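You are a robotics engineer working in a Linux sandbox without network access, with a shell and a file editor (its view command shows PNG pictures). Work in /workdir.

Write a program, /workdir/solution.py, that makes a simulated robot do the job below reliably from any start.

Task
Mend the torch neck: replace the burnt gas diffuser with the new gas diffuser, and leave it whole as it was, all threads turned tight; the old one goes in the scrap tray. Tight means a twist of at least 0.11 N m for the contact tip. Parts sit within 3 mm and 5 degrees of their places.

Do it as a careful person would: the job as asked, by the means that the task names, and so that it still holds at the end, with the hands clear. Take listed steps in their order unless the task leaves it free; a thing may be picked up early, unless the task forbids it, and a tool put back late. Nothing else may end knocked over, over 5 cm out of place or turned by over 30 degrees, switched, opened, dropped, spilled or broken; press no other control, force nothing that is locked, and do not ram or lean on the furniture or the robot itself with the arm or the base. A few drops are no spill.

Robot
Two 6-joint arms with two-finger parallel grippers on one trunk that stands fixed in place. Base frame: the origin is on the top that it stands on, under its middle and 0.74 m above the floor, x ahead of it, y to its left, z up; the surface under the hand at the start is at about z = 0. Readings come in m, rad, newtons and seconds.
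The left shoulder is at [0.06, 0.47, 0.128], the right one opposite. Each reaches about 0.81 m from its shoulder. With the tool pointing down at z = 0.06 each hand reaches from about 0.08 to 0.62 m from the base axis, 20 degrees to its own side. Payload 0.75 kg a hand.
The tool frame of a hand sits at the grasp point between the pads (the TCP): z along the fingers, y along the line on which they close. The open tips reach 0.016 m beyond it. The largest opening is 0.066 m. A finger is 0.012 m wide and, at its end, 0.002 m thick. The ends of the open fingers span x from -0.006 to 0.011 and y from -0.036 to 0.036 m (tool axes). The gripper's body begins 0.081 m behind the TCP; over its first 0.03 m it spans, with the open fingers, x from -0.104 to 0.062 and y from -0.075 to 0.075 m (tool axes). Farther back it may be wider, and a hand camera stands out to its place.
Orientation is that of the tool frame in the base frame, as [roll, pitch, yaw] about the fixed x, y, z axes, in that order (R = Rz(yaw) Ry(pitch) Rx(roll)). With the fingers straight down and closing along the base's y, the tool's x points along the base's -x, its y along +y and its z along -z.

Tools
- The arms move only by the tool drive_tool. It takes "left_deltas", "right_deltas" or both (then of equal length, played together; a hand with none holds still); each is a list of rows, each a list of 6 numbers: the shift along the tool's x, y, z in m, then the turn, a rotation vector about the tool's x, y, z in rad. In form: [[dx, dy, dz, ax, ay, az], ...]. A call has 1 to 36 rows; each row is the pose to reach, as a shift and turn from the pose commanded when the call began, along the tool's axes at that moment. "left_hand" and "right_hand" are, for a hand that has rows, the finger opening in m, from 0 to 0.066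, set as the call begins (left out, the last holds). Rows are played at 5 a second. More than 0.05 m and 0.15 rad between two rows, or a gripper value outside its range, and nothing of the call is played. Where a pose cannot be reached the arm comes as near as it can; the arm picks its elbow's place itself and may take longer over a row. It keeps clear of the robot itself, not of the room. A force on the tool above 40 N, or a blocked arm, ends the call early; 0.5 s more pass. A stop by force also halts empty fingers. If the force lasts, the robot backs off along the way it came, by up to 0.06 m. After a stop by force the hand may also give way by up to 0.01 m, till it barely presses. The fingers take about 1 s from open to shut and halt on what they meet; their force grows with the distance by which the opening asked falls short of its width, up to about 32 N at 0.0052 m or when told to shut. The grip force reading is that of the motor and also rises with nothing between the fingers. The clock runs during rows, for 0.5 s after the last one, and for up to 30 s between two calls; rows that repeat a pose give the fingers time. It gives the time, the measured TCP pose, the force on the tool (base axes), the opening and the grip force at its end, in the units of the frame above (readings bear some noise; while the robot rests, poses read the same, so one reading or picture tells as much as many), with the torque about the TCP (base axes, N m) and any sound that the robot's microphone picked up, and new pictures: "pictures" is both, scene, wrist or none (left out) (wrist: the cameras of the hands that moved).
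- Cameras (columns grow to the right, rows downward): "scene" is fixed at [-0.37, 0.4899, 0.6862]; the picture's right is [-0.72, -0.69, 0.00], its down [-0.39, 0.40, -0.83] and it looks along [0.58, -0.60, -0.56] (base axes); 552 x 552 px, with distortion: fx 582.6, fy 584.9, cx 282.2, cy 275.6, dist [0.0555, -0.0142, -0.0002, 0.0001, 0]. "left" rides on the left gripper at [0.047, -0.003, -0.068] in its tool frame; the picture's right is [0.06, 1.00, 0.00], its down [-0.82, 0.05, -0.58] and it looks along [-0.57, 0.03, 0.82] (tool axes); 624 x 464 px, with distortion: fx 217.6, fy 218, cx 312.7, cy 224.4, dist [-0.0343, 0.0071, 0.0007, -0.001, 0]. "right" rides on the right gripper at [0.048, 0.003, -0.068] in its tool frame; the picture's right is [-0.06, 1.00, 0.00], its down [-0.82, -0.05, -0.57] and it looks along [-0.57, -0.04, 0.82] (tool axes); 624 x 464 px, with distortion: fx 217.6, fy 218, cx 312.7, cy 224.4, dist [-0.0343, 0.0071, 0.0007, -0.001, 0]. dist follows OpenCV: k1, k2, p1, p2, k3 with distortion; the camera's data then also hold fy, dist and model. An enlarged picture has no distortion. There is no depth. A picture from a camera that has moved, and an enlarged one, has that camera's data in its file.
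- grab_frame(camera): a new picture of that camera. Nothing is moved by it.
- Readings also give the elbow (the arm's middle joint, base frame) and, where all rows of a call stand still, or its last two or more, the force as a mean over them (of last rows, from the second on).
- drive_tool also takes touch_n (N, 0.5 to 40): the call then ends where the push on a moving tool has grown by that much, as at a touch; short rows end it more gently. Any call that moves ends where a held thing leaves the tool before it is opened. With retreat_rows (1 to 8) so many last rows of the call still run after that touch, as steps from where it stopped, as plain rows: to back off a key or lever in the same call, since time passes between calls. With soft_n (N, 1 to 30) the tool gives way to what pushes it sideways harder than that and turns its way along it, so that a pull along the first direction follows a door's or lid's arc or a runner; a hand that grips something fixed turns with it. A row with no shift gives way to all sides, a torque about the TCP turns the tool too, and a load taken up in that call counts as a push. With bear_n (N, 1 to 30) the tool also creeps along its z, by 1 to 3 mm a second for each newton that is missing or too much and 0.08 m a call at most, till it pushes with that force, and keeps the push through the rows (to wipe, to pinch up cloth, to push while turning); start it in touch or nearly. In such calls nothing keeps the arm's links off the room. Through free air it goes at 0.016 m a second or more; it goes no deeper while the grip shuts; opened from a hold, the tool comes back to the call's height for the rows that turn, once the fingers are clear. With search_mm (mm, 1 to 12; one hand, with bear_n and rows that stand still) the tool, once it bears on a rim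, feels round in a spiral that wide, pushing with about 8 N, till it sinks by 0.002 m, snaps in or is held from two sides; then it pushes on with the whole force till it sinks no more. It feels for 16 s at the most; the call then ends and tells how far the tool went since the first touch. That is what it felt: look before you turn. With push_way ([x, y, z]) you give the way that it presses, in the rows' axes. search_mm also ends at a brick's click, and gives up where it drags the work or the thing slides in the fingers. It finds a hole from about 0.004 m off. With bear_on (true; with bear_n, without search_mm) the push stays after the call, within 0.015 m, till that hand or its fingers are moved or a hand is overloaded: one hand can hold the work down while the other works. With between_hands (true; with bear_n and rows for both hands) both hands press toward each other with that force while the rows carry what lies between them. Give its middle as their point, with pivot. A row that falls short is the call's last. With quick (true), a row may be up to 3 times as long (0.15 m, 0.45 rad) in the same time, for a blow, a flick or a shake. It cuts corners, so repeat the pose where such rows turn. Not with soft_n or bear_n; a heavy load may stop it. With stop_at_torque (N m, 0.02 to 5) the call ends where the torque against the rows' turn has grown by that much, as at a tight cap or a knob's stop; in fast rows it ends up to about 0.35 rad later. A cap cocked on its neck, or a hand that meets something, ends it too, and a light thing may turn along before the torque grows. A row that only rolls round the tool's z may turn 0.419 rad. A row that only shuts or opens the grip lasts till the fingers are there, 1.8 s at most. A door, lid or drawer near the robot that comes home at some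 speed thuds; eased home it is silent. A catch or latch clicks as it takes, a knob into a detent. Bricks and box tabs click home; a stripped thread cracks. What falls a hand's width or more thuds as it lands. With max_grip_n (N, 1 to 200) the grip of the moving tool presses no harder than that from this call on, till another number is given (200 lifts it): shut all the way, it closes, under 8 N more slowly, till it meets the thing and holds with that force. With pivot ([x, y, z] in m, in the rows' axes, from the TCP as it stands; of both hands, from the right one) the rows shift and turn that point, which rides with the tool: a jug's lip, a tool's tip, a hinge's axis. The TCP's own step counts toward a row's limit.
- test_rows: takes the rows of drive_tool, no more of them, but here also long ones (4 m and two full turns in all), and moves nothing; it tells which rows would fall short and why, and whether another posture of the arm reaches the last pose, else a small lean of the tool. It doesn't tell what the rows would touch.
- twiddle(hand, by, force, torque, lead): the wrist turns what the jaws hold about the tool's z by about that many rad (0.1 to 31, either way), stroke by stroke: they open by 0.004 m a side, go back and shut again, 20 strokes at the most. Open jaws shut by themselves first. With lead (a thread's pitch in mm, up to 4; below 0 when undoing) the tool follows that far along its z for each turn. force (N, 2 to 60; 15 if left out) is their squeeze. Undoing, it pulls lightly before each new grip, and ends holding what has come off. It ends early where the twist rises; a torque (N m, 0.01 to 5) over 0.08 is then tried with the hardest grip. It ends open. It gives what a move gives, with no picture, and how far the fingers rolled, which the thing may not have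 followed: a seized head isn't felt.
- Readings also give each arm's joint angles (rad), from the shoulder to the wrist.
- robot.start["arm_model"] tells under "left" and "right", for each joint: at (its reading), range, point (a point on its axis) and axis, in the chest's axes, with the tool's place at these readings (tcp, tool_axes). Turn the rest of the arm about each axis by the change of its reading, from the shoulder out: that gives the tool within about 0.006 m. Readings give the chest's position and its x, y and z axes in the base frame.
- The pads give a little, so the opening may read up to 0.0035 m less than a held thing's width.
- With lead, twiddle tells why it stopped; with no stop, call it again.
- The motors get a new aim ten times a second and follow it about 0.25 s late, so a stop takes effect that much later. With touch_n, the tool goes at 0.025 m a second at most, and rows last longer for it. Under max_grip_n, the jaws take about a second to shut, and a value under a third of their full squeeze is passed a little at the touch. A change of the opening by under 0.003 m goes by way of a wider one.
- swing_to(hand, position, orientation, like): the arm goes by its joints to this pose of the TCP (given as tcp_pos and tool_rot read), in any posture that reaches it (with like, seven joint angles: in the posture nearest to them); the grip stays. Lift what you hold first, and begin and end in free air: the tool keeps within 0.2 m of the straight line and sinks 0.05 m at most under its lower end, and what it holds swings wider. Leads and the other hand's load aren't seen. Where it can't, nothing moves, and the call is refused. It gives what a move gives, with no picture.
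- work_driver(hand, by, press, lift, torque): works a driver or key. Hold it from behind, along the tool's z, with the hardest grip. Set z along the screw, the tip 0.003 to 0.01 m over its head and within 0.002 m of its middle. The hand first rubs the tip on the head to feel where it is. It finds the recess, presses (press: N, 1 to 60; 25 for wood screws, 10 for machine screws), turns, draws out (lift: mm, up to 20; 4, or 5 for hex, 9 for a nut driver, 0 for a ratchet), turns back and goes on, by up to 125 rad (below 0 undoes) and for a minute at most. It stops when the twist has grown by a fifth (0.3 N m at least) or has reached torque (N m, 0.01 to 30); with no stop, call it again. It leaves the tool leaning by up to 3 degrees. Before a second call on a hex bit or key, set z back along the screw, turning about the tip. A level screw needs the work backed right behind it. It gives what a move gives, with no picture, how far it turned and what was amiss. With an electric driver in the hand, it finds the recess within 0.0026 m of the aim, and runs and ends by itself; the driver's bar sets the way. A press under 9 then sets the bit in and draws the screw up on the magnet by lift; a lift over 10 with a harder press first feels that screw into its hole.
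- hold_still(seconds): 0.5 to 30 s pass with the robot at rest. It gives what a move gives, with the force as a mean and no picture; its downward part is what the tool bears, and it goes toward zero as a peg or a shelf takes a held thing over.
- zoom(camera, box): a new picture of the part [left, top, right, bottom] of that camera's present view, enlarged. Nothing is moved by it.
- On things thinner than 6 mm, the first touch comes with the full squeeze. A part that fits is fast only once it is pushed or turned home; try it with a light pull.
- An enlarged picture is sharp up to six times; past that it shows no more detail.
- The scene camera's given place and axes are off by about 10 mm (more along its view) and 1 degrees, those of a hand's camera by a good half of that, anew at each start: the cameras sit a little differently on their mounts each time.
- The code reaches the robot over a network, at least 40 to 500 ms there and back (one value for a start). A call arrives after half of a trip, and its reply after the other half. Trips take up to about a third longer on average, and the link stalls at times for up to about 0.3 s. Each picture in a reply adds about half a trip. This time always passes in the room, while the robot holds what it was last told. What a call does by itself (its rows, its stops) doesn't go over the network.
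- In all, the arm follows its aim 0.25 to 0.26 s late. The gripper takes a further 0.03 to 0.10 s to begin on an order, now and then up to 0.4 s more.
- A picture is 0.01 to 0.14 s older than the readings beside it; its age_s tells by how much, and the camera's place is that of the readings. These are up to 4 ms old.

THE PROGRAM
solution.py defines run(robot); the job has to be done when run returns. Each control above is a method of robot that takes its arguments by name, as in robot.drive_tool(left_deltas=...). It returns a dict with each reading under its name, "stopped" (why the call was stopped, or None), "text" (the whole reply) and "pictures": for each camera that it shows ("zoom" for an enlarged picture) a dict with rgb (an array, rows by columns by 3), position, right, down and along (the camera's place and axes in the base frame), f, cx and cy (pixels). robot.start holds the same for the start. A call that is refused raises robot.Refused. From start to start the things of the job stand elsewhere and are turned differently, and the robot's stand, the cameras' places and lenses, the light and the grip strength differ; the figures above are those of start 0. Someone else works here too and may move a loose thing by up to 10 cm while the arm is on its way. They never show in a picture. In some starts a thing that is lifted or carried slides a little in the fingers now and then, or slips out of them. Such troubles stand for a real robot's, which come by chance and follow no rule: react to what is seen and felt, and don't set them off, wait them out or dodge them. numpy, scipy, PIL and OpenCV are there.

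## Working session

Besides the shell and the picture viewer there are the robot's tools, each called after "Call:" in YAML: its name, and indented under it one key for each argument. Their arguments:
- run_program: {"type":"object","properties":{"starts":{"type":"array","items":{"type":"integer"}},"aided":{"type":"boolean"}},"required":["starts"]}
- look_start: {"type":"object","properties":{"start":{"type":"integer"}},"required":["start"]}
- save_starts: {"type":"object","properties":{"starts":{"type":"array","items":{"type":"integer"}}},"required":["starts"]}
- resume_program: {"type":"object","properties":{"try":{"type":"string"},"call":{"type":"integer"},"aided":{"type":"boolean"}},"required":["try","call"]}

Start 0 reads:
t: 0.0
left_tcp_pos: [0.2656, 0.1171, 0.358]
left_tool_rot: [3.133, -0.005, 3.14]
left_wrist_force: [-0.4, -0.2, 0.3]
left_moment: [-0.01, -0.02, -0.04]
left_width: 0.0661
left_finger_force: 0.1
left_joint angles: [1.044, 0.374, 0.0, 0.586, 0.0, 2.192, 1.042]
left_elbow: [0.1429, 0.3281, 0.3859]
right_tcp_pos: [0.3007, -0.4697, 0.3257]
right_tool_rot: [3.14, -0.009, 3.14]
right_wrist_force: [0.0, 0.0, 1.0]
right_moment: [0.0, -0.02, 0.01]
right_width: 0.0661
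right_finger_force: 0.0
right_joint angles: [0.0, -0.333, 0.0, 1.585, 0.002, 1.901, 0.002]
right_elbow: [0.018, -0.47, 0.431]
chest position: [0.0001, 0.0001, 0.128]
chest axes: [[1.0, 0.0, 0.0], [0.0, 1.0, 0.0], [0.0, 0.0, 1.0]]
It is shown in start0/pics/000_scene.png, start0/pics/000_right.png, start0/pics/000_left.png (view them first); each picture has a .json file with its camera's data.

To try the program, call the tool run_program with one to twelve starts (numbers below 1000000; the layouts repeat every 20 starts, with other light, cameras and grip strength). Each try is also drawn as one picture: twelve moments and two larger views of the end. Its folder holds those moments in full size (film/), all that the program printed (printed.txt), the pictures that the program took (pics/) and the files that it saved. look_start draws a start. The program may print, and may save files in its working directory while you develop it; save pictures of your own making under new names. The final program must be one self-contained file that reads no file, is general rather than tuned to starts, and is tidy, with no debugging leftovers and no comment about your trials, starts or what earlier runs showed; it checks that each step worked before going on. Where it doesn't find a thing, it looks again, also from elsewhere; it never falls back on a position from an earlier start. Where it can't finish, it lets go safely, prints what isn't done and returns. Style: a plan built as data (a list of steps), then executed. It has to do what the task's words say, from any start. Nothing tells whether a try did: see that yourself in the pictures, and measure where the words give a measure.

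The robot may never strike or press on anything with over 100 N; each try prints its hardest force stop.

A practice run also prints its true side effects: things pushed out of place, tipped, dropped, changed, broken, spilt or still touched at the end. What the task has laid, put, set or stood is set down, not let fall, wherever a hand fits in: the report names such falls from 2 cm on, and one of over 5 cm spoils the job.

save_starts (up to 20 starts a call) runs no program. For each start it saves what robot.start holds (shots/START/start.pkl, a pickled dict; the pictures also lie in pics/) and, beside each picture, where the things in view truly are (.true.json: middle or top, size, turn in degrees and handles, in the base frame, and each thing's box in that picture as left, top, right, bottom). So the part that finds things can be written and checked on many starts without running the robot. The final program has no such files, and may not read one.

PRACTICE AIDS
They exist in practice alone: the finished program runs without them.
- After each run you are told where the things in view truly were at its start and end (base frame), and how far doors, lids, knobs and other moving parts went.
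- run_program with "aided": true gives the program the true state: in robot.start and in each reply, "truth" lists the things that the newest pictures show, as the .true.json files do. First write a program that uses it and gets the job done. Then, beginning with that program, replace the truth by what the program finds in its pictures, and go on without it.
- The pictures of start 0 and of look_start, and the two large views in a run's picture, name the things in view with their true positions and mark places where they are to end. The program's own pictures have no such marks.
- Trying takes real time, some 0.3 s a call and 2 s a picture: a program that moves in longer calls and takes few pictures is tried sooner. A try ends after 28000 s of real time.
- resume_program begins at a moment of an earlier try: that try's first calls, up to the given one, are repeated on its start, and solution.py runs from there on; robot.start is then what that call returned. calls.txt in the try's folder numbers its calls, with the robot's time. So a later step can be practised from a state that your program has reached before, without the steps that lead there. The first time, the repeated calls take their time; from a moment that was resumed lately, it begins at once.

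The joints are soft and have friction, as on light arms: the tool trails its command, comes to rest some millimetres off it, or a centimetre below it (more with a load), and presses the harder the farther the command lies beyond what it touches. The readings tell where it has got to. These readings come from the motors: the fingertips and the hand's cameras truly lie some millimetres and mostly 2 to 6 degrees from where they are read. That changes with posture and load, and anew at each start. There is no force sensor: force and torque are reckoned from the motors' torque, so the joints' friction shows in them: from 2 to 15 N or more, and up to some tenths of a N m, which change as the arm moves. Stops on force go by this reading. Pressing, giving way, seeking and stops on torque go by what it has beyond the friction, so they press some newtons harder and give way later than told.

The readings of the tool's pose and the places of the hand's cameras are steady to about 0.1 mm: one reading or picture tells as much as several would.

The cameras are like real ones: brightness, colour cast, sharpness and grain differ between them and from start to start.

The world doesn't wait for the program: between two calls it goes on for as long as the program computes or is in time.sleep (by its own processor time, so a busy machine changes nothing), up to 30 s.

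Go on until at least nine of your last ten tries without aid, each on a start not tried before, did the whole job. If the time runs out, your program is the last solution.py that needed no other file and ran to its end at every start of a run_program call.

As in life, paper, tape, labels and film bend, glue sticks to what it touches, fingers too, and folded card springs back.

```bash
cd /workdir; ls -laR . | head -50; cat start0/pics/*.json; nproc; python3 -c "import sys, cv2, numpy, scipy; print(sys.version, cv2.__version__, numpy.__version__, scipy.__version__)"
```

```text
.:
total 16
drwxr-xr-x  4 agent agent 4096 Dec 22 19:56 .
drwxr-xr-x 22 root  root  4096 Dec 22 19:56 ..
drwxr-xr-x  2 agent agent 4096 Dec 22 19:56 pics
drwxr-xr-x  3 agent agent 4096 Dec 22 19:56 start0

./pics:
total 8
drwxr-xr-x 2 agent agent 4096 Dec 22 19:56 .
drwxr-xr-x 4 agent agent 4096 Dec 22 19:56 ..

./start0:
total 12
drwxr-xr-x 3 agent agent 4096 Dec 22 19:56 .
drwxr-xr-x 4 agent agent 4096 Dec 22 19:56 ..
drwxr-xr-x 2 agent agent 4096 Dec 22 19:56 pics

./start0/pics:
total 1064
drwxr-xr-x 2 agent agent   4096 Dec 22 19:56 .
drwxr-xr-x 3 agent agent   4096 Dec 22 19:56 ..
-rw-r--r-- 1 agent agent    275 Jan  1  1970 000_left.json
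-rw-r--r-- 1 agent agent 388195 Jan  1  1970 000_left.png
-rw-r--r-- 1 agent agent    274 Jan  1  1970 000_right.json
-rw-r--r-- 1 agent agent 286574 Jan  1  1970 000_right.png
-rw-r--r-- 1 agent agent    277 Jan  1  1970 000_scene.json
-rw-r--r-- 1 agent agent 390428 Jan  1  1970 000_scene.png
{"position": [0.2198, 0.114, 0.4259], "right": [-0.0591, 0.9982, 0.0088], "down": [0.8192, 0.0435, 0.5719], "along": [0.5705, 0.0409, -0.8203], "f": 217.6, "cx": 312.7, "cy": 224.4, "fy": 218.0, "dist": [-0.0343, 0.0071, 0.0007, -0.001, 0], "model": "radial", "age_s": 0.045}{"position": [0.2529, -0.467, 0.3952], "right": [0.0619, 0.9981, 0.001], "down": [0.8214, -0.0516, 0.568], "along": [0.5669, -0.0344, -0.823], "f": 217.6, "cx": 312.7, "cy": 224.4, "fy": 218.0, "dist": [-0.0343, 0.0071, 0.0007, -0.001, 0], "model": "radial", "age_s": 0.015}{"position": [-0.37, 0.4899, 0.6862], "right": [-0.7195, -0.6945, 0.0], "down": [-0.3858, 0.3997, -0.8315], "along": [0.5775, -0.5983, -0.5555], "f": 582.6, "cx": 282.2, "cy": 275.6, "fy": 584.9, "dist": [0.0555, -0.0142, -0.0002, 0.0001, 0], "model": "radial", "age_s": 0.014}2
3.13.15 (main, Aug  5 2026, 12:25:43) [GCC 15.3.0] 4.12.0 2.3.5 1.16.1
```

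View /workdir/start0/pics/000_scene.png

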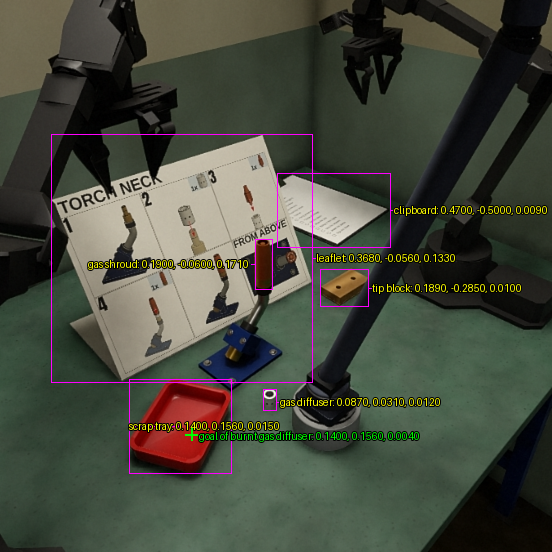

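View /workdir/start0/pics/000_right.png

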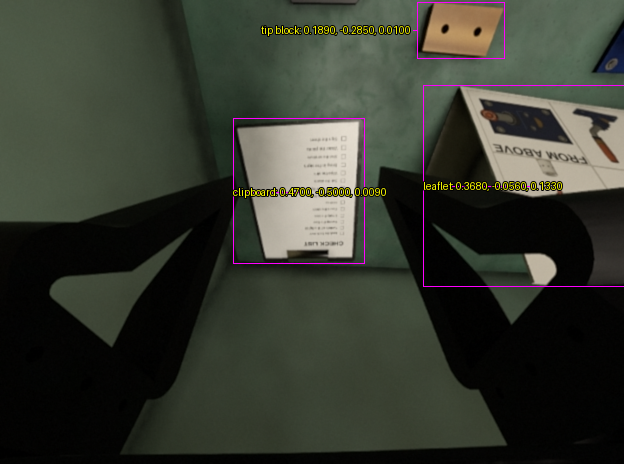

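View /workdir/start0/pics/000_left.png

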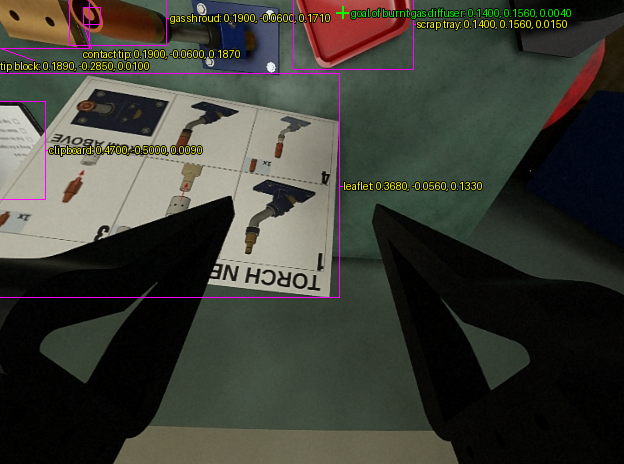

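Call:
save_starts:
  starts: [0,1,2,3,4,5,6,7,8,9,10,11,12,13,14,15,16,17,18,19]

```text
shots/0: start.pkl, pics/000_scene.true.json, pics/000_right.true.json, pics/000_left.true.json
shots/1: start.pkl, pics/000_scene.true.json, pics/000_right.true.json, pics/000_left.true.json
shots/2: start.pkl, pics/000_scene.true.json, pics/000_right.true.json, pics/000_left.true.json
shots/3: start.pkl, pics/000_scene.true.json, pics/000_right.true.json, pics/000_left.true.json
shots/4: start.pkl, pics/000_scene.true.json, pics/000_right.true.json, pics/000_left.true.json
shots/5: start.pkl, pics/000_scene.true.json, pics/000_right.true.json, pics/000_left.true.json
shots/6: start.pkl, pics/000_scene.true.json, pics/000_right.true.json, pics/000_left.true.json
shots/7: start.pkl, pics/000_scene.true.json, pics/000_right.true.json, pics/000_left.true.json
shots/8: start.pkl, pics/000_scene.true.json, pics/000_right.true.json, pics/000_left.true.json
shots/9: start.pkl, pics/000_scene.true.json, pics/000_right.true.json, pics/000_left.true.json
shots/10: start.pkl, pics/000_scene.true.json, pics/000_right.true.json, pics/000_left.true.json
shots/11: start.pkl, pics/000_scene.true.json, pics/000_right.true.json, pics/000_left.true.json
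shots/12: start.pkl, pics/000_scene.true.json, pics/000_right.true.json, pics/000_left.true.json
shots/13: start.pkl, pics/000_scene.true.json, pics/000_right.true.json, pics/000_left.true.json
shots/14: start.pkl, pics/000_scene.true.json, pics/000_right.true.json, pics/000_left.true.json
shots/15: start.pkl, pics/000_scene.true.json, pics/000_right.true.json, pics/000_left.true.json
shots/16: start.pkl, pics/000_scene.true.json, pics/000_right.true.json, pics/000_left.true.json
shots/17: start.pkl, pics/000_scene.true.json, pics/000_right.true.json, pics/000_left.true.json
shots/18: start.pkl, pics/000_scene.true.json, pics/000_right.true.json, pics/000_left.true.json
shots/19: start.pkl, pics/000_scene.true.json, pics/000_right.true.json, pics/000_left.true.json
```

Call:
look_start:
  start: 1

```text
t: 0.0
left_tcp_pos: [0.3005, 0.4706, 0.3259]
left_tool_rot: [3.14, -0.007, 3.14]
left_wrist_force: [0.1, 0.0, 0.2]
left_moment: [0.07, 0.06, 0.02]
left_width: 0.066
left_finger_force: 0.0
left_joint angles: [-0.002, -0.335, 0.0, 1.585, -0.002, 1.901, -0.003]
left_elbow: [0.0172, 0.4699, 0.431]
right_tcp_pos: [0.3004, -0.47, 0.3258]
right_tool_rot: [-3.14, -0.009, 3.14]
right_wrist_force: [-0.4, -0.2, 0.0]
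right_moment: [0.02, 0.0, -0.01]
right_width: 0.066
right_finger_force: 0.0
right_joint angles: [0.002, -0.335, 0.0, 1.585, -0.002, 1.902, 0.002]
right_elbow: [0.0173, -0.4698, 0.4311]
chest position: [-0.0001, 0.0, 0.128]
chest axes: [[1.0, 0.0, 0.0], [0.0, 1.0, 0.0], [0.0, 0.0, 1.0]]
pictures: runs/002_start1/pics/000_scene.png, runs/002_start1/pics/000_right.png, runs/002_start1/pics/000_left.png
```

```bash
cd /workdir; ls shots/0 shots/0/pics; cat shots/0/pics/*.true.json; python3 -c "
import pickle
s=pickle.load(open('shots/0/start.pkl','rb'))
for k,v in s.items():
    if k=='pictures':
        for c,p in v.items():
            print(c,{a:(b if a!='rgb' else b.shape) for a,b in p.items()})
    else: print(k,repr(v))
"
```

```text
shots/0:
pics
start.pkl

shots/0/pics:
000_left.json
000_left.png
000_left.true.json
000_right.json
000_right.png
000_right.true.json
000_scene.json
000_scene.png
000_scene.true.json
{"time_s": 0.0, "things": [{"name": "gas diffuser", "centre": [0.087, 0.031, 0.012], "size": [0.02, 0.02, 0.024], "yaw": 157.0, "tilt": 0, "foot_top_z": [0.0, 0.024]}, {"name": "contact tip", "centre": [0.19, -0.06, 0.187], "size": [0.016, 0.014, 0.042], "yaw": -90.0, "tilt": 0, "foot_top_z": [0.166, 0.208], "box": [83, 7, 100, 24]}, {"name": "gas shroud", "centre": [0.19, -0.06, 0.171], "size": [0.027, 0.027, 0.078], "yaw": -90.0, "tilt": 0, "foot_top_z": [0.132, 0.21], "box": [69, -8, 166, 45]}, {"name": "scrap tray", "top": [0.14, 0.156, 0.004], "size": [0.124, 0.094], "yaw": -63.0}, {"name": "leaflet", "centre": [0.368, -0.056, 0.133], "size": [0.42, 0.193, 0.265], "yaw": -95.0, "tilt": 0, "foot_top_z": [0.0, 0.265], "box": [-17, 73, 339, 297]}, {"name": "scrap tray", "centre": [0.14, 0.156, 0.015], "size": [0.13, 0.1, 0.03], "yaw": -63.0, "tilt": 0, "foot_top_z":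 [0.0, 0.03], "box": [293, -18, 413, 69]}, {"name": "clipboard", "centre": [0.47, -0.5, 0.009], "size": [0.228, 0.32, 0.018], "yaw": -86.0, "tilt": 0, "foot_top_z": [0.0, 0.018], "box": [-17, 101, 45, 199]}, {"name": "tip block", "centre": [0.189, -0.285, 0.01], "size": [0.09, 0.05, 0.02], "yaw": -92.0, "tilt": 0, "foot_top_z": [0.0, 0.02], "box": [-21, -16, 89, 48]}]}{"time_s": 0.0, "things": [{"name": "gas diffuser", "centre": [0.087, 0.031, 0.012], "size": [0.02, 0.02, 0.024], "yaw": 157.0, "tilt": 0, "foot_top_z": [0.0, 0.024]}, {"name": "contact tip", "centre": [0.19, -0.06, 0.187], "size": [0.016, 0.014, 0.042], "yaw": -90.0, "tilt": 0, "foot_top_z": [0.166, 0.208]}, {"name": "gas shroud", "centre": [0.19, -0.06, 0.171], "size": [0.027, 0.027, 0.078], "yaw": -90.0, "tilt": 0, "foot_top_z": [0.132, 0.21]}, {"name": "scrap tray", "top": [0.14, 0.156, 0.004], "size": [0.124, 0.094], "yaw": -63.0}, {"name": "leaflet", "centre": [0.368, -0.056, 0.133], "size": [0.42, 0.193, 0.265], "yaw": -95.0, "tilt": 0, "foot_top_z": [0.0, 0.265], "box": [423, 85, 639, 286]}, {"name": "scrap tray", "centre": [0.14, 0.156, 0.015], "size": [0.13, 0.1, 0.03], "yaw": -63.0, "tilt": 0, "foot_top_z": [0.0, 0.03]}, {"name": "clipboard", "centre": [0.47, -0.5, 0.009], "size": [0.228, 0.32, 0.018], "yaw": -86.0, "tilt": 0, "foot_top_z": [0.0, 0.018], "box": [233, 118, 364, 263]}, {"name": "tip block", "centre": [0.189, -0.285, 0.01], "size": [0.09, 0.05, 0.02], "yaw": -92.0, "tilt": 0, "foot_top_z": [0.0, 0.02], "box": [417, 2, 504, 58]}]}{"time_s": 0.0, "things": [{"name": "gas diffuser", "centre": [0.087, 0.031, 0.012], "size": [0.02, 0.02, 0.024], "yaw": 157.0, "tilt": 0, "foot_top_z": [0.0, 0.024], "box": [263, 389, 276, 410]}, {"name": "contact tip", "centre": [0.19, -0.06, 0.187], "size":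 [0.016, 0.014, 0.042], "yaw": -90.0, "tilt": 0, "foot_top_z": [0.166, 0.208]}, {"name": "gas shroud", "centre": [0.19, -0.06, 0.171], "size": [0.027, 0.027, 0.078], "yaw": -90.0, "tilt": 0, "foot_top_z": [0.132, 0.21], "box": [255, 239, 272, 289]}, {"name": "scrap tray", "top": [0.14, 0.156, 0.004], "size": [0.124, 0.094], "yaw": -63.0}, {"name": "leaflet", "centre": [0.368, -0.056, 0.133], "size": [0.42, 0.193, 0.265], "yaw": -95.0, "tilt": 0, "foot_top_z": [0.0, 0.265], "box": [51, 134, 312, 382]}, {"name": "scrap tray", "centre": [0.14, 0.156, 0.015], "size": [0.13, 0.1, 0.03], "yaw": -63.0, "tilt": 0, "foot_top_z": [0.0, 0.03], "box": [129, 379, 231, 473]}, {"name": "clipboard", "centre": [0.47, -0.5, 0.009], "size": [0.228, 0.32, 0.018], "yaw": -86.0, "tilt": 0, "foot_top_z": [0.0, 0.018], "box": [277, 173, 390, 247]}, {"name": "tip block", "centre": [0.189, -0.285, 0.01], "size": [0.09, 0.05, 0.02], "yaw": -92.0, "tilt": 0, "foot_top_z": [0.0, 0.02], "box": [320, 269, 368, 306]}]}stopped None
text 't: 0.0\nleft_tcp_pos: [0.2656, 0.1171, 0.358]\nleft_tool_rot: [3.133, -0.005, 3.14]\nleft_wrist_force: [-0.4, -0.2, 0.3]\nleft_moment: [-0.01, -0.02, -0.04]\nleft_width: 0.0661\nleft_finger_force: 0.1\nleft_joint angles: [1.044, 0.374, 0.0, 0.586, 0.0, 2.192, 1.042]\nleft_elbow: [0.1429, 0.3281, 0.3859]\nright_tcp_pos: [0.3007, -0.4697, 0.3257]\nright_tool_rot: [3.14, -0.009, 3.14]\nright_wrist_force: [0.0, 0.0, 1.0]\nright_moment: [0.0, -0.02, 0.01]\nright_width: 0.0661\nright_finger_force: 0.0\nright_joint angles: [0.0, -0.333, 0.0, 1.585, 0.002, 1.901, 0.002]\nright_elbow: [0.018, -0.47, 0.431]\nchest position: [0.0001, 0.0001, 0.128]\nchest axes: [[1.0, 0.0, 0.0], [0.0, 1.0, 0.0], [0.0, 0.0, 1.0]]'
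t 0.0
left_tcp_pos [0.2656, 0.1171, 0.358]
left_tool_rot [3.133, -0.005, 3.14]
left_wrist_force [-0.4, -0.2, 0.3]
left_moment [-0.01, -0.02, -0.04]
left_width 0.0661
left_finger_force 0.1
left_joint angles [1.044, 0.374, 0.0, 0.586, 0.0, 2.192, 1.042]
left_elbow [0.1429, 0.3281, 0.3859]
right_tcp_pos [0.3007, -0.4697, 0.3257]
right_tool_rot [3.14, -0.009, 3.14]
right_wrist_force [0.0, 0.0, 1.0]
right_moment [0.0, -0.02, 0.01]
right_width 0.0661
right_finger_force 0.0
right_joint angles [0.0, -0.333, 0.0, 1.585, 0.002, 1.901, 0.002]
right_elbow [0.018, -0.47, 0.431]
chest position [0.0001, 0.0001, 0.128]
chest axes [[1.0, 0.0, 0.0], [0.0, 1.0, 0.0], [0.0, 0.0, 1.0]]
scene {'position': array([-0.37  ,  0.4899,  0.6862]), 'right': array([-0.7195, -0.6945,  0.    ]), 'down': array([-0.3858,  0.3997, -0.8315]), 'along': array([ 0.5775, -0.5983, -0.5555]), 'f': 582.6, 'cx': 282.2, 'cy': 275.6, 'fy': 584.9, 'dist': array([ 0.0555, -0.0142, -0.0002,  0.0001,  0.    ]), 'model': 'radial', 'age_s': 0.014, 'rgb': (552, 552, 3)}
right {'position': array([ 0.2529, -0.467 ,  0.3952]), 'right': array([0.0619, 0.9981, 0.001 ]), 'down': array([ 0.8214, -0.0516,  0.568 ]), 'along': array([ 0.5669, -0.0344, -0.823 ]), 'f': 217.6, 'cx': 312.7, 'cy': 224.4, 'fy': 218.0, 'dist': array([-0.0343,  0.0071,  0.0007, -0.001 ,  0.    ]), 'model': 'radial', 'age_s': 0.015, 'rgb': (464, 624, 3)}
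left {'position': array([0.2198, 0.114 , 0.4259]), 'right': array([-0.0591,  0.9982,  0.0088]), 'down': array([0.8192, 0.0435, 0.5719]), 'along': array([ 0.5705,  0.0409, -0.8203]), 'f': 217.6, 'cx': 312.7, 'cy': 224.4, 'fy': 218.0, 'dist': array([-0.0343,  0.0071,  0.0007, -0.001 ,  0.    ]), 'model': 'radial', 'age_s': 0.045, 'rgb': (464, 624, 3)}
arm_model {'left': {'at': [1.04283, 0.3728, 0.0, 0.58713, 0.0007, 2.19161, 1.04144], 'range': [[-3.05433, 3.05433], [-1.81514, 1.22173], [0.0, 0.0], [0.03491, 3.10669], [-3.05433, 3.05433], [-1.8326, 2.19911], [-3.05433, 3.05433]], 'point': [[0.06, 0.47, -0.048], [0.06, 0.47, 0.0], [0.06, 0.47, 0.0], [0.143, 0.3277, 0.2577], [0.2255, 0.1862, 0.3725], [0.2668, 0.1154, 0.4298], [0.2662, 0.1163, 0.3251]], 'axis': [[0.0, 0.0, -1.0], [0.8639, 0.5037, 0.0], [0.0, 0.0, 0.0], [0.8639, 0.5037, 0.0], [-0.4126, 0.7076, -0.5736], [0.8641, 0.5034, -0.0006], [0.0055, -0.0083, 1.0]], 'slides': [False, False, False, False, False, False, False], 'tcp': [0.2657, 0.1171, 0.2301], 'tool_axes': [[-1.0, 0.0011, 0.0048], [0.0011, 1.0, 0.0083], [-0.0047, 0.0083, -1.0]]}, 'right': {'at': [0.0, -0.33423, 0.0, 1.58406, 0.00122, 1.90136, 0.00209], 'range': [[-3.05433, 3.05433], [-1.81514, 1.22173], [0.0, 0.0], [0.03491, 3.10669], [-3.05433, 3.05433], [-1.8326, 2.19911], [-3.05433, 3.05433]], 'point': [[0.06, -0.47, -0.048], [0.06, -0.47, 0.0], [0.06, -0.47, 0.0], [0.0179, -0.47, 0.303], [0.2076, -0.47, 0.366], [0.3025, -0.47, 0.3976], [0.3015, -0.4699, 0.2928]], 'axis': [[0.0, 0.0, 1.0], [0.0, 1.0, 0.0], [0.0, 0.0, 0.0], [0.0, 1.0, 0.0], [0.949, 0.0, 0.3154], [-0.0004, 1.0, 0.0012], [-0.0097, 0.0012, -1.0]], 'slides': [False, False, False, False, False, False, False], 'tcp': [0.3007, -0.4698, 0.1978], 'tool_axes': [[-1.0, 0.0025, 0.009], [0.0025, 1.0, 0.0012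], [-0.009, 0.0012, -1.0]]}}
```

View /workdir/runs/002_start1/pics/000_scene.png

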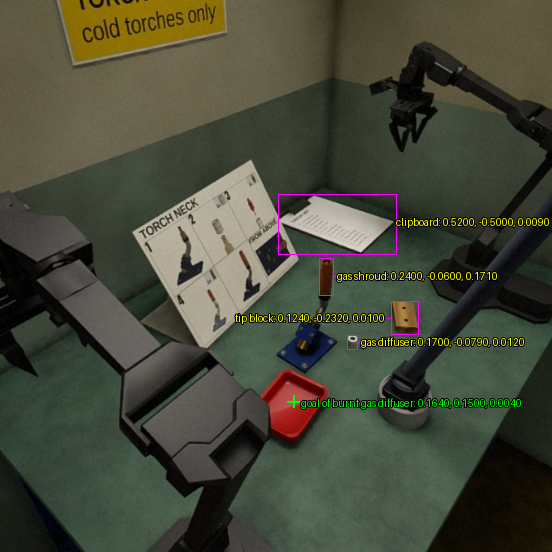

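```bash
cd /workdir; mkdir -p dev; cat > dev/tab.py <<'E'
import pickle, json, numpy as np, cv2
ims=[]
for i in range(20):
    s=pickle.load(open(f'shots/{i}/start.pkl','rb'))
    T={}
    for c in ['scene','left','right']:
        for t in json.load(open(f'shots/{i}/pics/000_{c}.true.json'))['things']:
            if 'centre' in t: T[t['name']]=t
    p=s['pictures']['scene']
    print(i,'cam',p['position'],p['f'],p['rgb'].shape,'L',s['left_tcp_pos'],'R',s['right_tcp_pos'],s['chest position'], s['arm_model']['left']['point'][1])
    print('    ',' | '.join(f"{k} {t['centre']} {t['yaw']:.0f}" for k,t in T.items() if k not in('contact tip',)))
    if i in (0,1,2,3): print('   ',{k:t['size'] for k,t in T.items()})
    ims.append(p['rgb'])
for k in range(0,20,6):
    l=ims[k:k+6]
    while len(l)<6: l.append(np.zeros_like(l[0]))
    cv2.imwrite(f'dev/m{k}.png',np.vstack([np.hstack(l[:3]),np.hstack(l[3:])])[:,:,::-1])
E
python3 dev/tab.py
```

```text
0 cam [-0.37    0.4899  0.6862] 582.6 (552, 552, 3) L [0.2656, 0.1171, 0.358] R [0.3007, -0.4697, 0.3257] [0.0001, 0.0001, 0.128] [0.06, 0.47, 0.0]
     gas diffuser [0.087, 0.031, 0.012] 157 | gas shroud [0.19, -0.06, 0.171] -90 | leaflet [0.368, -0.056, 0.133] -95 | scrap tray [0.14, 0.156, 0.015] -63 | clipboard [0.47, -0.5, 0.009] -86 | tip block [0.189, -0.285, 0.01] -92
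    {'gas diffuser': [0.02, 0.02, 0.024], 'contact tip': [0.016, 0.014, 0.042], 'gas shroud': [0.027, 0.027, 0.078], 'leaflet': [0.42, 0.193, 0.265], 'scrap tray': [0.13, 0.1, 0.03], 'clipboard': [0.228, 0.32, 0.018], 'tip block': [0.09, 0.05, 0.02]}
1 cam [-0.2211  0.6271  0.7951] 492.6 (552, 552, 3) L [0.3005, 0.4706, 0.3259] R [0.3004, -0.47, 0.3258] [-0.0001, 0.0, 0.128] [0.06, 0.47, 0.0]
     gas diffuser [0.17, -0.079, 0.012] -43 | gas shroud [0.24, -0.06, 0.171] -90 | clipboard [0.52, -0.5, 0.009] -86 | tip block [0.124, -0.232, 0.01] -55
    {'gas diffuser': [0.02, 0.02, 0.024], 'gas shroud': [0.027, 0.027, 0.078], 'clipboard': [0.228, 0.32, 0.018], 'tip block': [0.09, 0.05, 0.02]}
2 cam [-0.1854 -0.5166  0.9606] 675.4 (552, 552, 3) L [0.2504, 0.1475, 0.3596] R [0.3006, -0.47, 0.3261] [-0.0001, -0.0001, 0.1281] [0.06, 0.47, 0.0]
     gas diffuser [0.118, -0.215, 0.012] 131 | gas shroud [0.29, -0.01, 0.171] -90 | scrap tray [0.254, 0.243, 0.015] -106 | tip block [0.357, -0.241, 0.01] -83 | clipboard [0.57, -0.45, 0.009] -86
    {'gas diffuser': [0.02, 0.02, 0.024], 'contact tip': [0.016, 0.014, 0.042], 'gas shroud': [0.027, 0.027, 0.078], 'scrap tray': [0.13, 0.1, 0.03], 'tip block': [0.09, 0.05, 0.02], 'clipboard': [0.228, 0.32, 0.018]}
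3 cam [-0.4512  0.7166  0.975 ] 745.0 (552, 552, 3) L [0.266, 0.1168, 0.3586] R [0.2509, -0.1465, 0.3594] [-0.0002, -0.0001, 0.128] [0.06, 0.47, 0.0]
     gas diffuser [0.195, -0.118, 0.012] -118 | gas shroud [0.24, -0.06, 0.171] -90 | leaflet [0.427, -0.129, 0.133] -89 | scrap tray [0.234, 0.196, 0.015] -97 | tip block [0.061, -0.279, 0.01] -114
    {'gas diffuser': [0.02, 0.02, 0.024], 'contact tip': [0.016, 0.014, 0.042], 'gas shroud': [0.027, 0.027, 0.078], 'leaflet': [0.42, 0.193, 0.265], 'scrap tray': [0.13, 0.1, 0.03], 'tip block': [0.09, 0.05, 0.02]}
4 cam [-0.1797  0.5147  0.8055] 537.4 (552, 552, 3) L [0.2857, 0.2102, 0.3597] R [0.3006, -0.4704, 0.3265] [0.0, -0.0, 0.1281] [0.06, 0.47, 0.0]
     gas diffuser [0.167, -0.071, 0.012] 136 | gas shroud [0.19, 0.04, 0.171] -90 | clipboard [0.47, -0.4, 0.009] -86 | scrap tray [0.074, 0.166, 0.015] -130 | leaflet [0.482, -0.041, 0.133] -93
5 cam [-0.7509 -0.5019  1.063 ] 730.1 (552, 552, 3) L [0.3006, 0.4698, 0.3571] R [0.2794, -0.3113, 0.3603] [-0.0, -0.0001, 0.128] [0.06, 0.47, 0.0]
     gas diffuser [0.019, -0.242, 0.012] -170 | gas shroud [0.09, -0.06, 0.171] -90 | tip block [0.064, -0.341, 0.01] -96 | clipboard [0.37, -0.5, 0.009] -86
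6 cam [-0.2453  0.5405  0.7852] 553.4 (552, 552, 3) L [0.2912, 0.2022, 0.3588] R [0.3006, -0.4702, 0.3266] [0.0001, 0.0002, 0.1281] [0.06, 0.47, 0.0]
     gas diffuser [0.185, -0.097, 0.012] -70 | gas shroud [0.19, -0.01, 0.171] -90 | leaflet [0.417, -0.001, 0.133] -103 | clipboard [0.47, -0.45, 0.009] -86 | tip block [0.136, -0.289, 0.01] -75 | scrap tray [0.089, 0.209, 0.015] -59
7 cam [-0.4697  0.7485  1.0174] 745.0 (552, 552, 3) L [0.2921, 0.3002, 0.3596] R [0.3004, -0.4701, 0.3261] [0.0001, -0.0001, 0.128] [0.06, 0.47, 0.0]
     gas diffuser [0.301, 0.107, 0.012] -116 | gas shroud [0.24, 0.04, 0.171] -90 | scrap tray [0.148, 0.288, 0.015] -101 | leaflet [0.469, 0.087, 0.133] -78 | clipboard [0.52, -0.4, 0.009] -86
8 cam [-0.4388  0.5027  0.6857] 607.7 (552, 552, 3) L [0.3105, 0.2816, 0.3595] R [0.3005, -0.4701, 0.3261] [-0.0, -0.0001, 0.128] [0.06, 0.47, 0.0]
     gas diffuser [0.12, -0.065, 0.012] -33 | gas shroud [0.14, -0.01, 0.171] -90 | leaflet [0.379, 0.101, 0.133] -90 | clipboard [0.42, -0.45, 0.009] -86 | scrap tray [0.08, 0.194, 0.015] -86
9 cam [-0.2884  0.5791  0.8353] 564.6 (552, 552, 3) L [0.3012, 0.4701, 0.3546] R [0.2537, -0.1408, 0.3589] [-0.0001, -0.0001, 0.128] [0.06, 0.47, 0.0]
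     gas diffuser [0.199, -0.113, 0.012] 75 | gas shroud [0.34, -0.06, 0.171] -90 | tip block [0.177, -0.24, 0.01] -97 | leaflet [0.552, 0.006, 0.133] -73 | scrap tray [0.294, 0.186, 0.015] -73
10 cam [-0.4357  0.6087  0.7618] 528.3 (552, 552, 3) L [0.3006, 0.47, 0.356] R [0.2616, -0.1254, 0.3583] [0.0, 0.0, 0.1282] [0.06, 0.47, 0.0]
     gas diffuser [0.151, -0.056, 0.012] 128 | gas shroud [0.24, -0.06, 0.171] -90 | leaflet [0.519, -0.108, 0.133] -86 | tip block [0.071, -0.303, 0.01] -116
11 cam [-0.0454 -0.5505  1.2206] 745.0 (552, 552, 3) L [0.3003, 0.4701, 0.3568] R [0.2603, -0.1283, 0.3588] [-0.0001, 0.0002, 0.128] [0.06, 0.47, 0.0]
     gas diffuser [0.234, -0.116, 0.012] 88 | gas shroud [0.24, -0.06, 0.171] -90 | leaflet [0.455, 0.042, 0.133] -73 | tip block [0.181, -0.297, 0.01] -72
12 cam [-0.1385  0.3238  0.977 ] 552.8 (552, 552, 3) L [0.293, 0.1998, 0.3595] R [0.3004, -0.4702, 0.3262] [-0.0001, 0.0001, 0.1281] [0.06, 0.47, 0.0]
     gas diffuser [0.308, 0.083, 0.012] -104 | gas shroud [0.24, -0.06, 0.171] -90 | scrap tray [0.112, 0.162, 0.015] -112 | clipboard [0.52, -0.5, 0.009] -86 | leaflet [0.562, 0.042, 0.133] -86
13 cam [-0.3301  0.5713  0.7236] 564.5 (552, 552, 3) L [0.2866, 0.2086, 0.3592] R [0.3007, -0.4698, 0.3259] [0.0001, -0.0001, 0.1281] [0.06, 0.47, 0.0]
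     gas diffuser [0.125, -0.163, 0.012] 126 | gas shroud [0.09, -0.01, 0.171] -90 | clipboard [0.37, -0.45, 0.009] -86 | leaflet [0.365, 0.009, 0.133] -83 | scrap tray [0.085, 0.235, 0.015] -77
14 cam [-0.3456  0.4583  0.8169] 661.4 (552, 552, 3) L [0.272, 0.2277, 0.3592] R [0.3006, -0.4699, 0.3261] [-0.0001, -0.0, 0.1281] [0.06, 0.47, 0.0]
     gas diffuser [0.154, -0.02, 0.012] -147 | gas shroud [0.24, 0.04, 0.171] -90 | scrap tray [0.187, 0.29, 0.015] -52 | leaflet [0.51, 0.142, 0.133] -79 | clipboard [0.52, -0.4, 0.009] -86
15 cam [-0.2066 -0.4688  0.9717] 745.0 (552, 552, 3) L [0.3008, 0.4702, 0.3259] R [0.3009, -0.4698, 0.3262] [-0.0, -0.0001, 0.1279] [0.06, 0.47, 0.0]
     gas diffuser [0.187, -0.093, 0.012] -108 | gas shroud [0.24, -0.06, 0.171] -90 | clipboard [0.52, -0.5, 0.009] -86 | tip block [0.09, -0.238, 0.01] -114 | scrap tray [0.231, 0.16, 0.015] -120
16 cam [-0.5118 -0.2728  0.7633] 633.9 (552, 552, 3) L [0.3007, 0.4704, 0.3565] R [0.2556, -0.138, 0.3586] [-0.0002, 0.0001, 0.128] [0.06, 0.47, 0.0]
     gas diffuser [0.036, -0.102, 0.012] 131 | gas shroud [0.14, -0.06, 0.171] -90 | leaflet [0.423, -0.022, 0.133] -97 | tip block [0.069, -0.33, 0.01] -87
17 cam [-0.0757  0.6002  0.8388] 609.6 (552, 552, 3) L [0.2756, 0.2235, 0.3593] R [0.3006, -0.4699, 0.3262] [-0.0, -0.0001, 0.1279] [0.06, 0.47, 0.0]
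     gas diffuser [0.163, -0.088, 0.012] -88 | gas shroud [0.24, 0.04, 0.171] -90 | leaflet [0.48, 0.093, 0.133] -106 | scrap tray [0.107, 0.151, 0.015] -123 | clipboard [0.52, -0.4, 0.009] -86 | tip block [0.244, -0.206, 0.01] -98
18 cam [-0.4341 -0.1785  0.8625] 547.9 (552, 552, 3) L [0.3003, 0.4704, 0.3559] R [0.2926, -0.2003, 0.3595] [-0.0, -0.0001, 0.128] [0.06, 0.47, 0.0]
     gas diffuser [0.089, -0.117, 0.012] -34 | gas shroud [0.14, -0.06, 0.171] -90 | leaflet [0.408, -0.048, 0.133] -106 | tip block [0.081, -0.227, 0.01] -110
19 cam [-0.1893  0.5203  0.9025] 707.3 (552, 552, 3) L [0.3004, 0.4703, 0.326] R [0.3003, -0.4703, 0.3261] [-0.0, -0.0001, 0.128] [0.06, 0.47, 0.0]
     gas diffuser [0.208, -0.043, 0.012] -83 | gas shroud [0.34, -0.06, 0.171] -90 | tip block [0.319, -0.275, 0.01] -81
```

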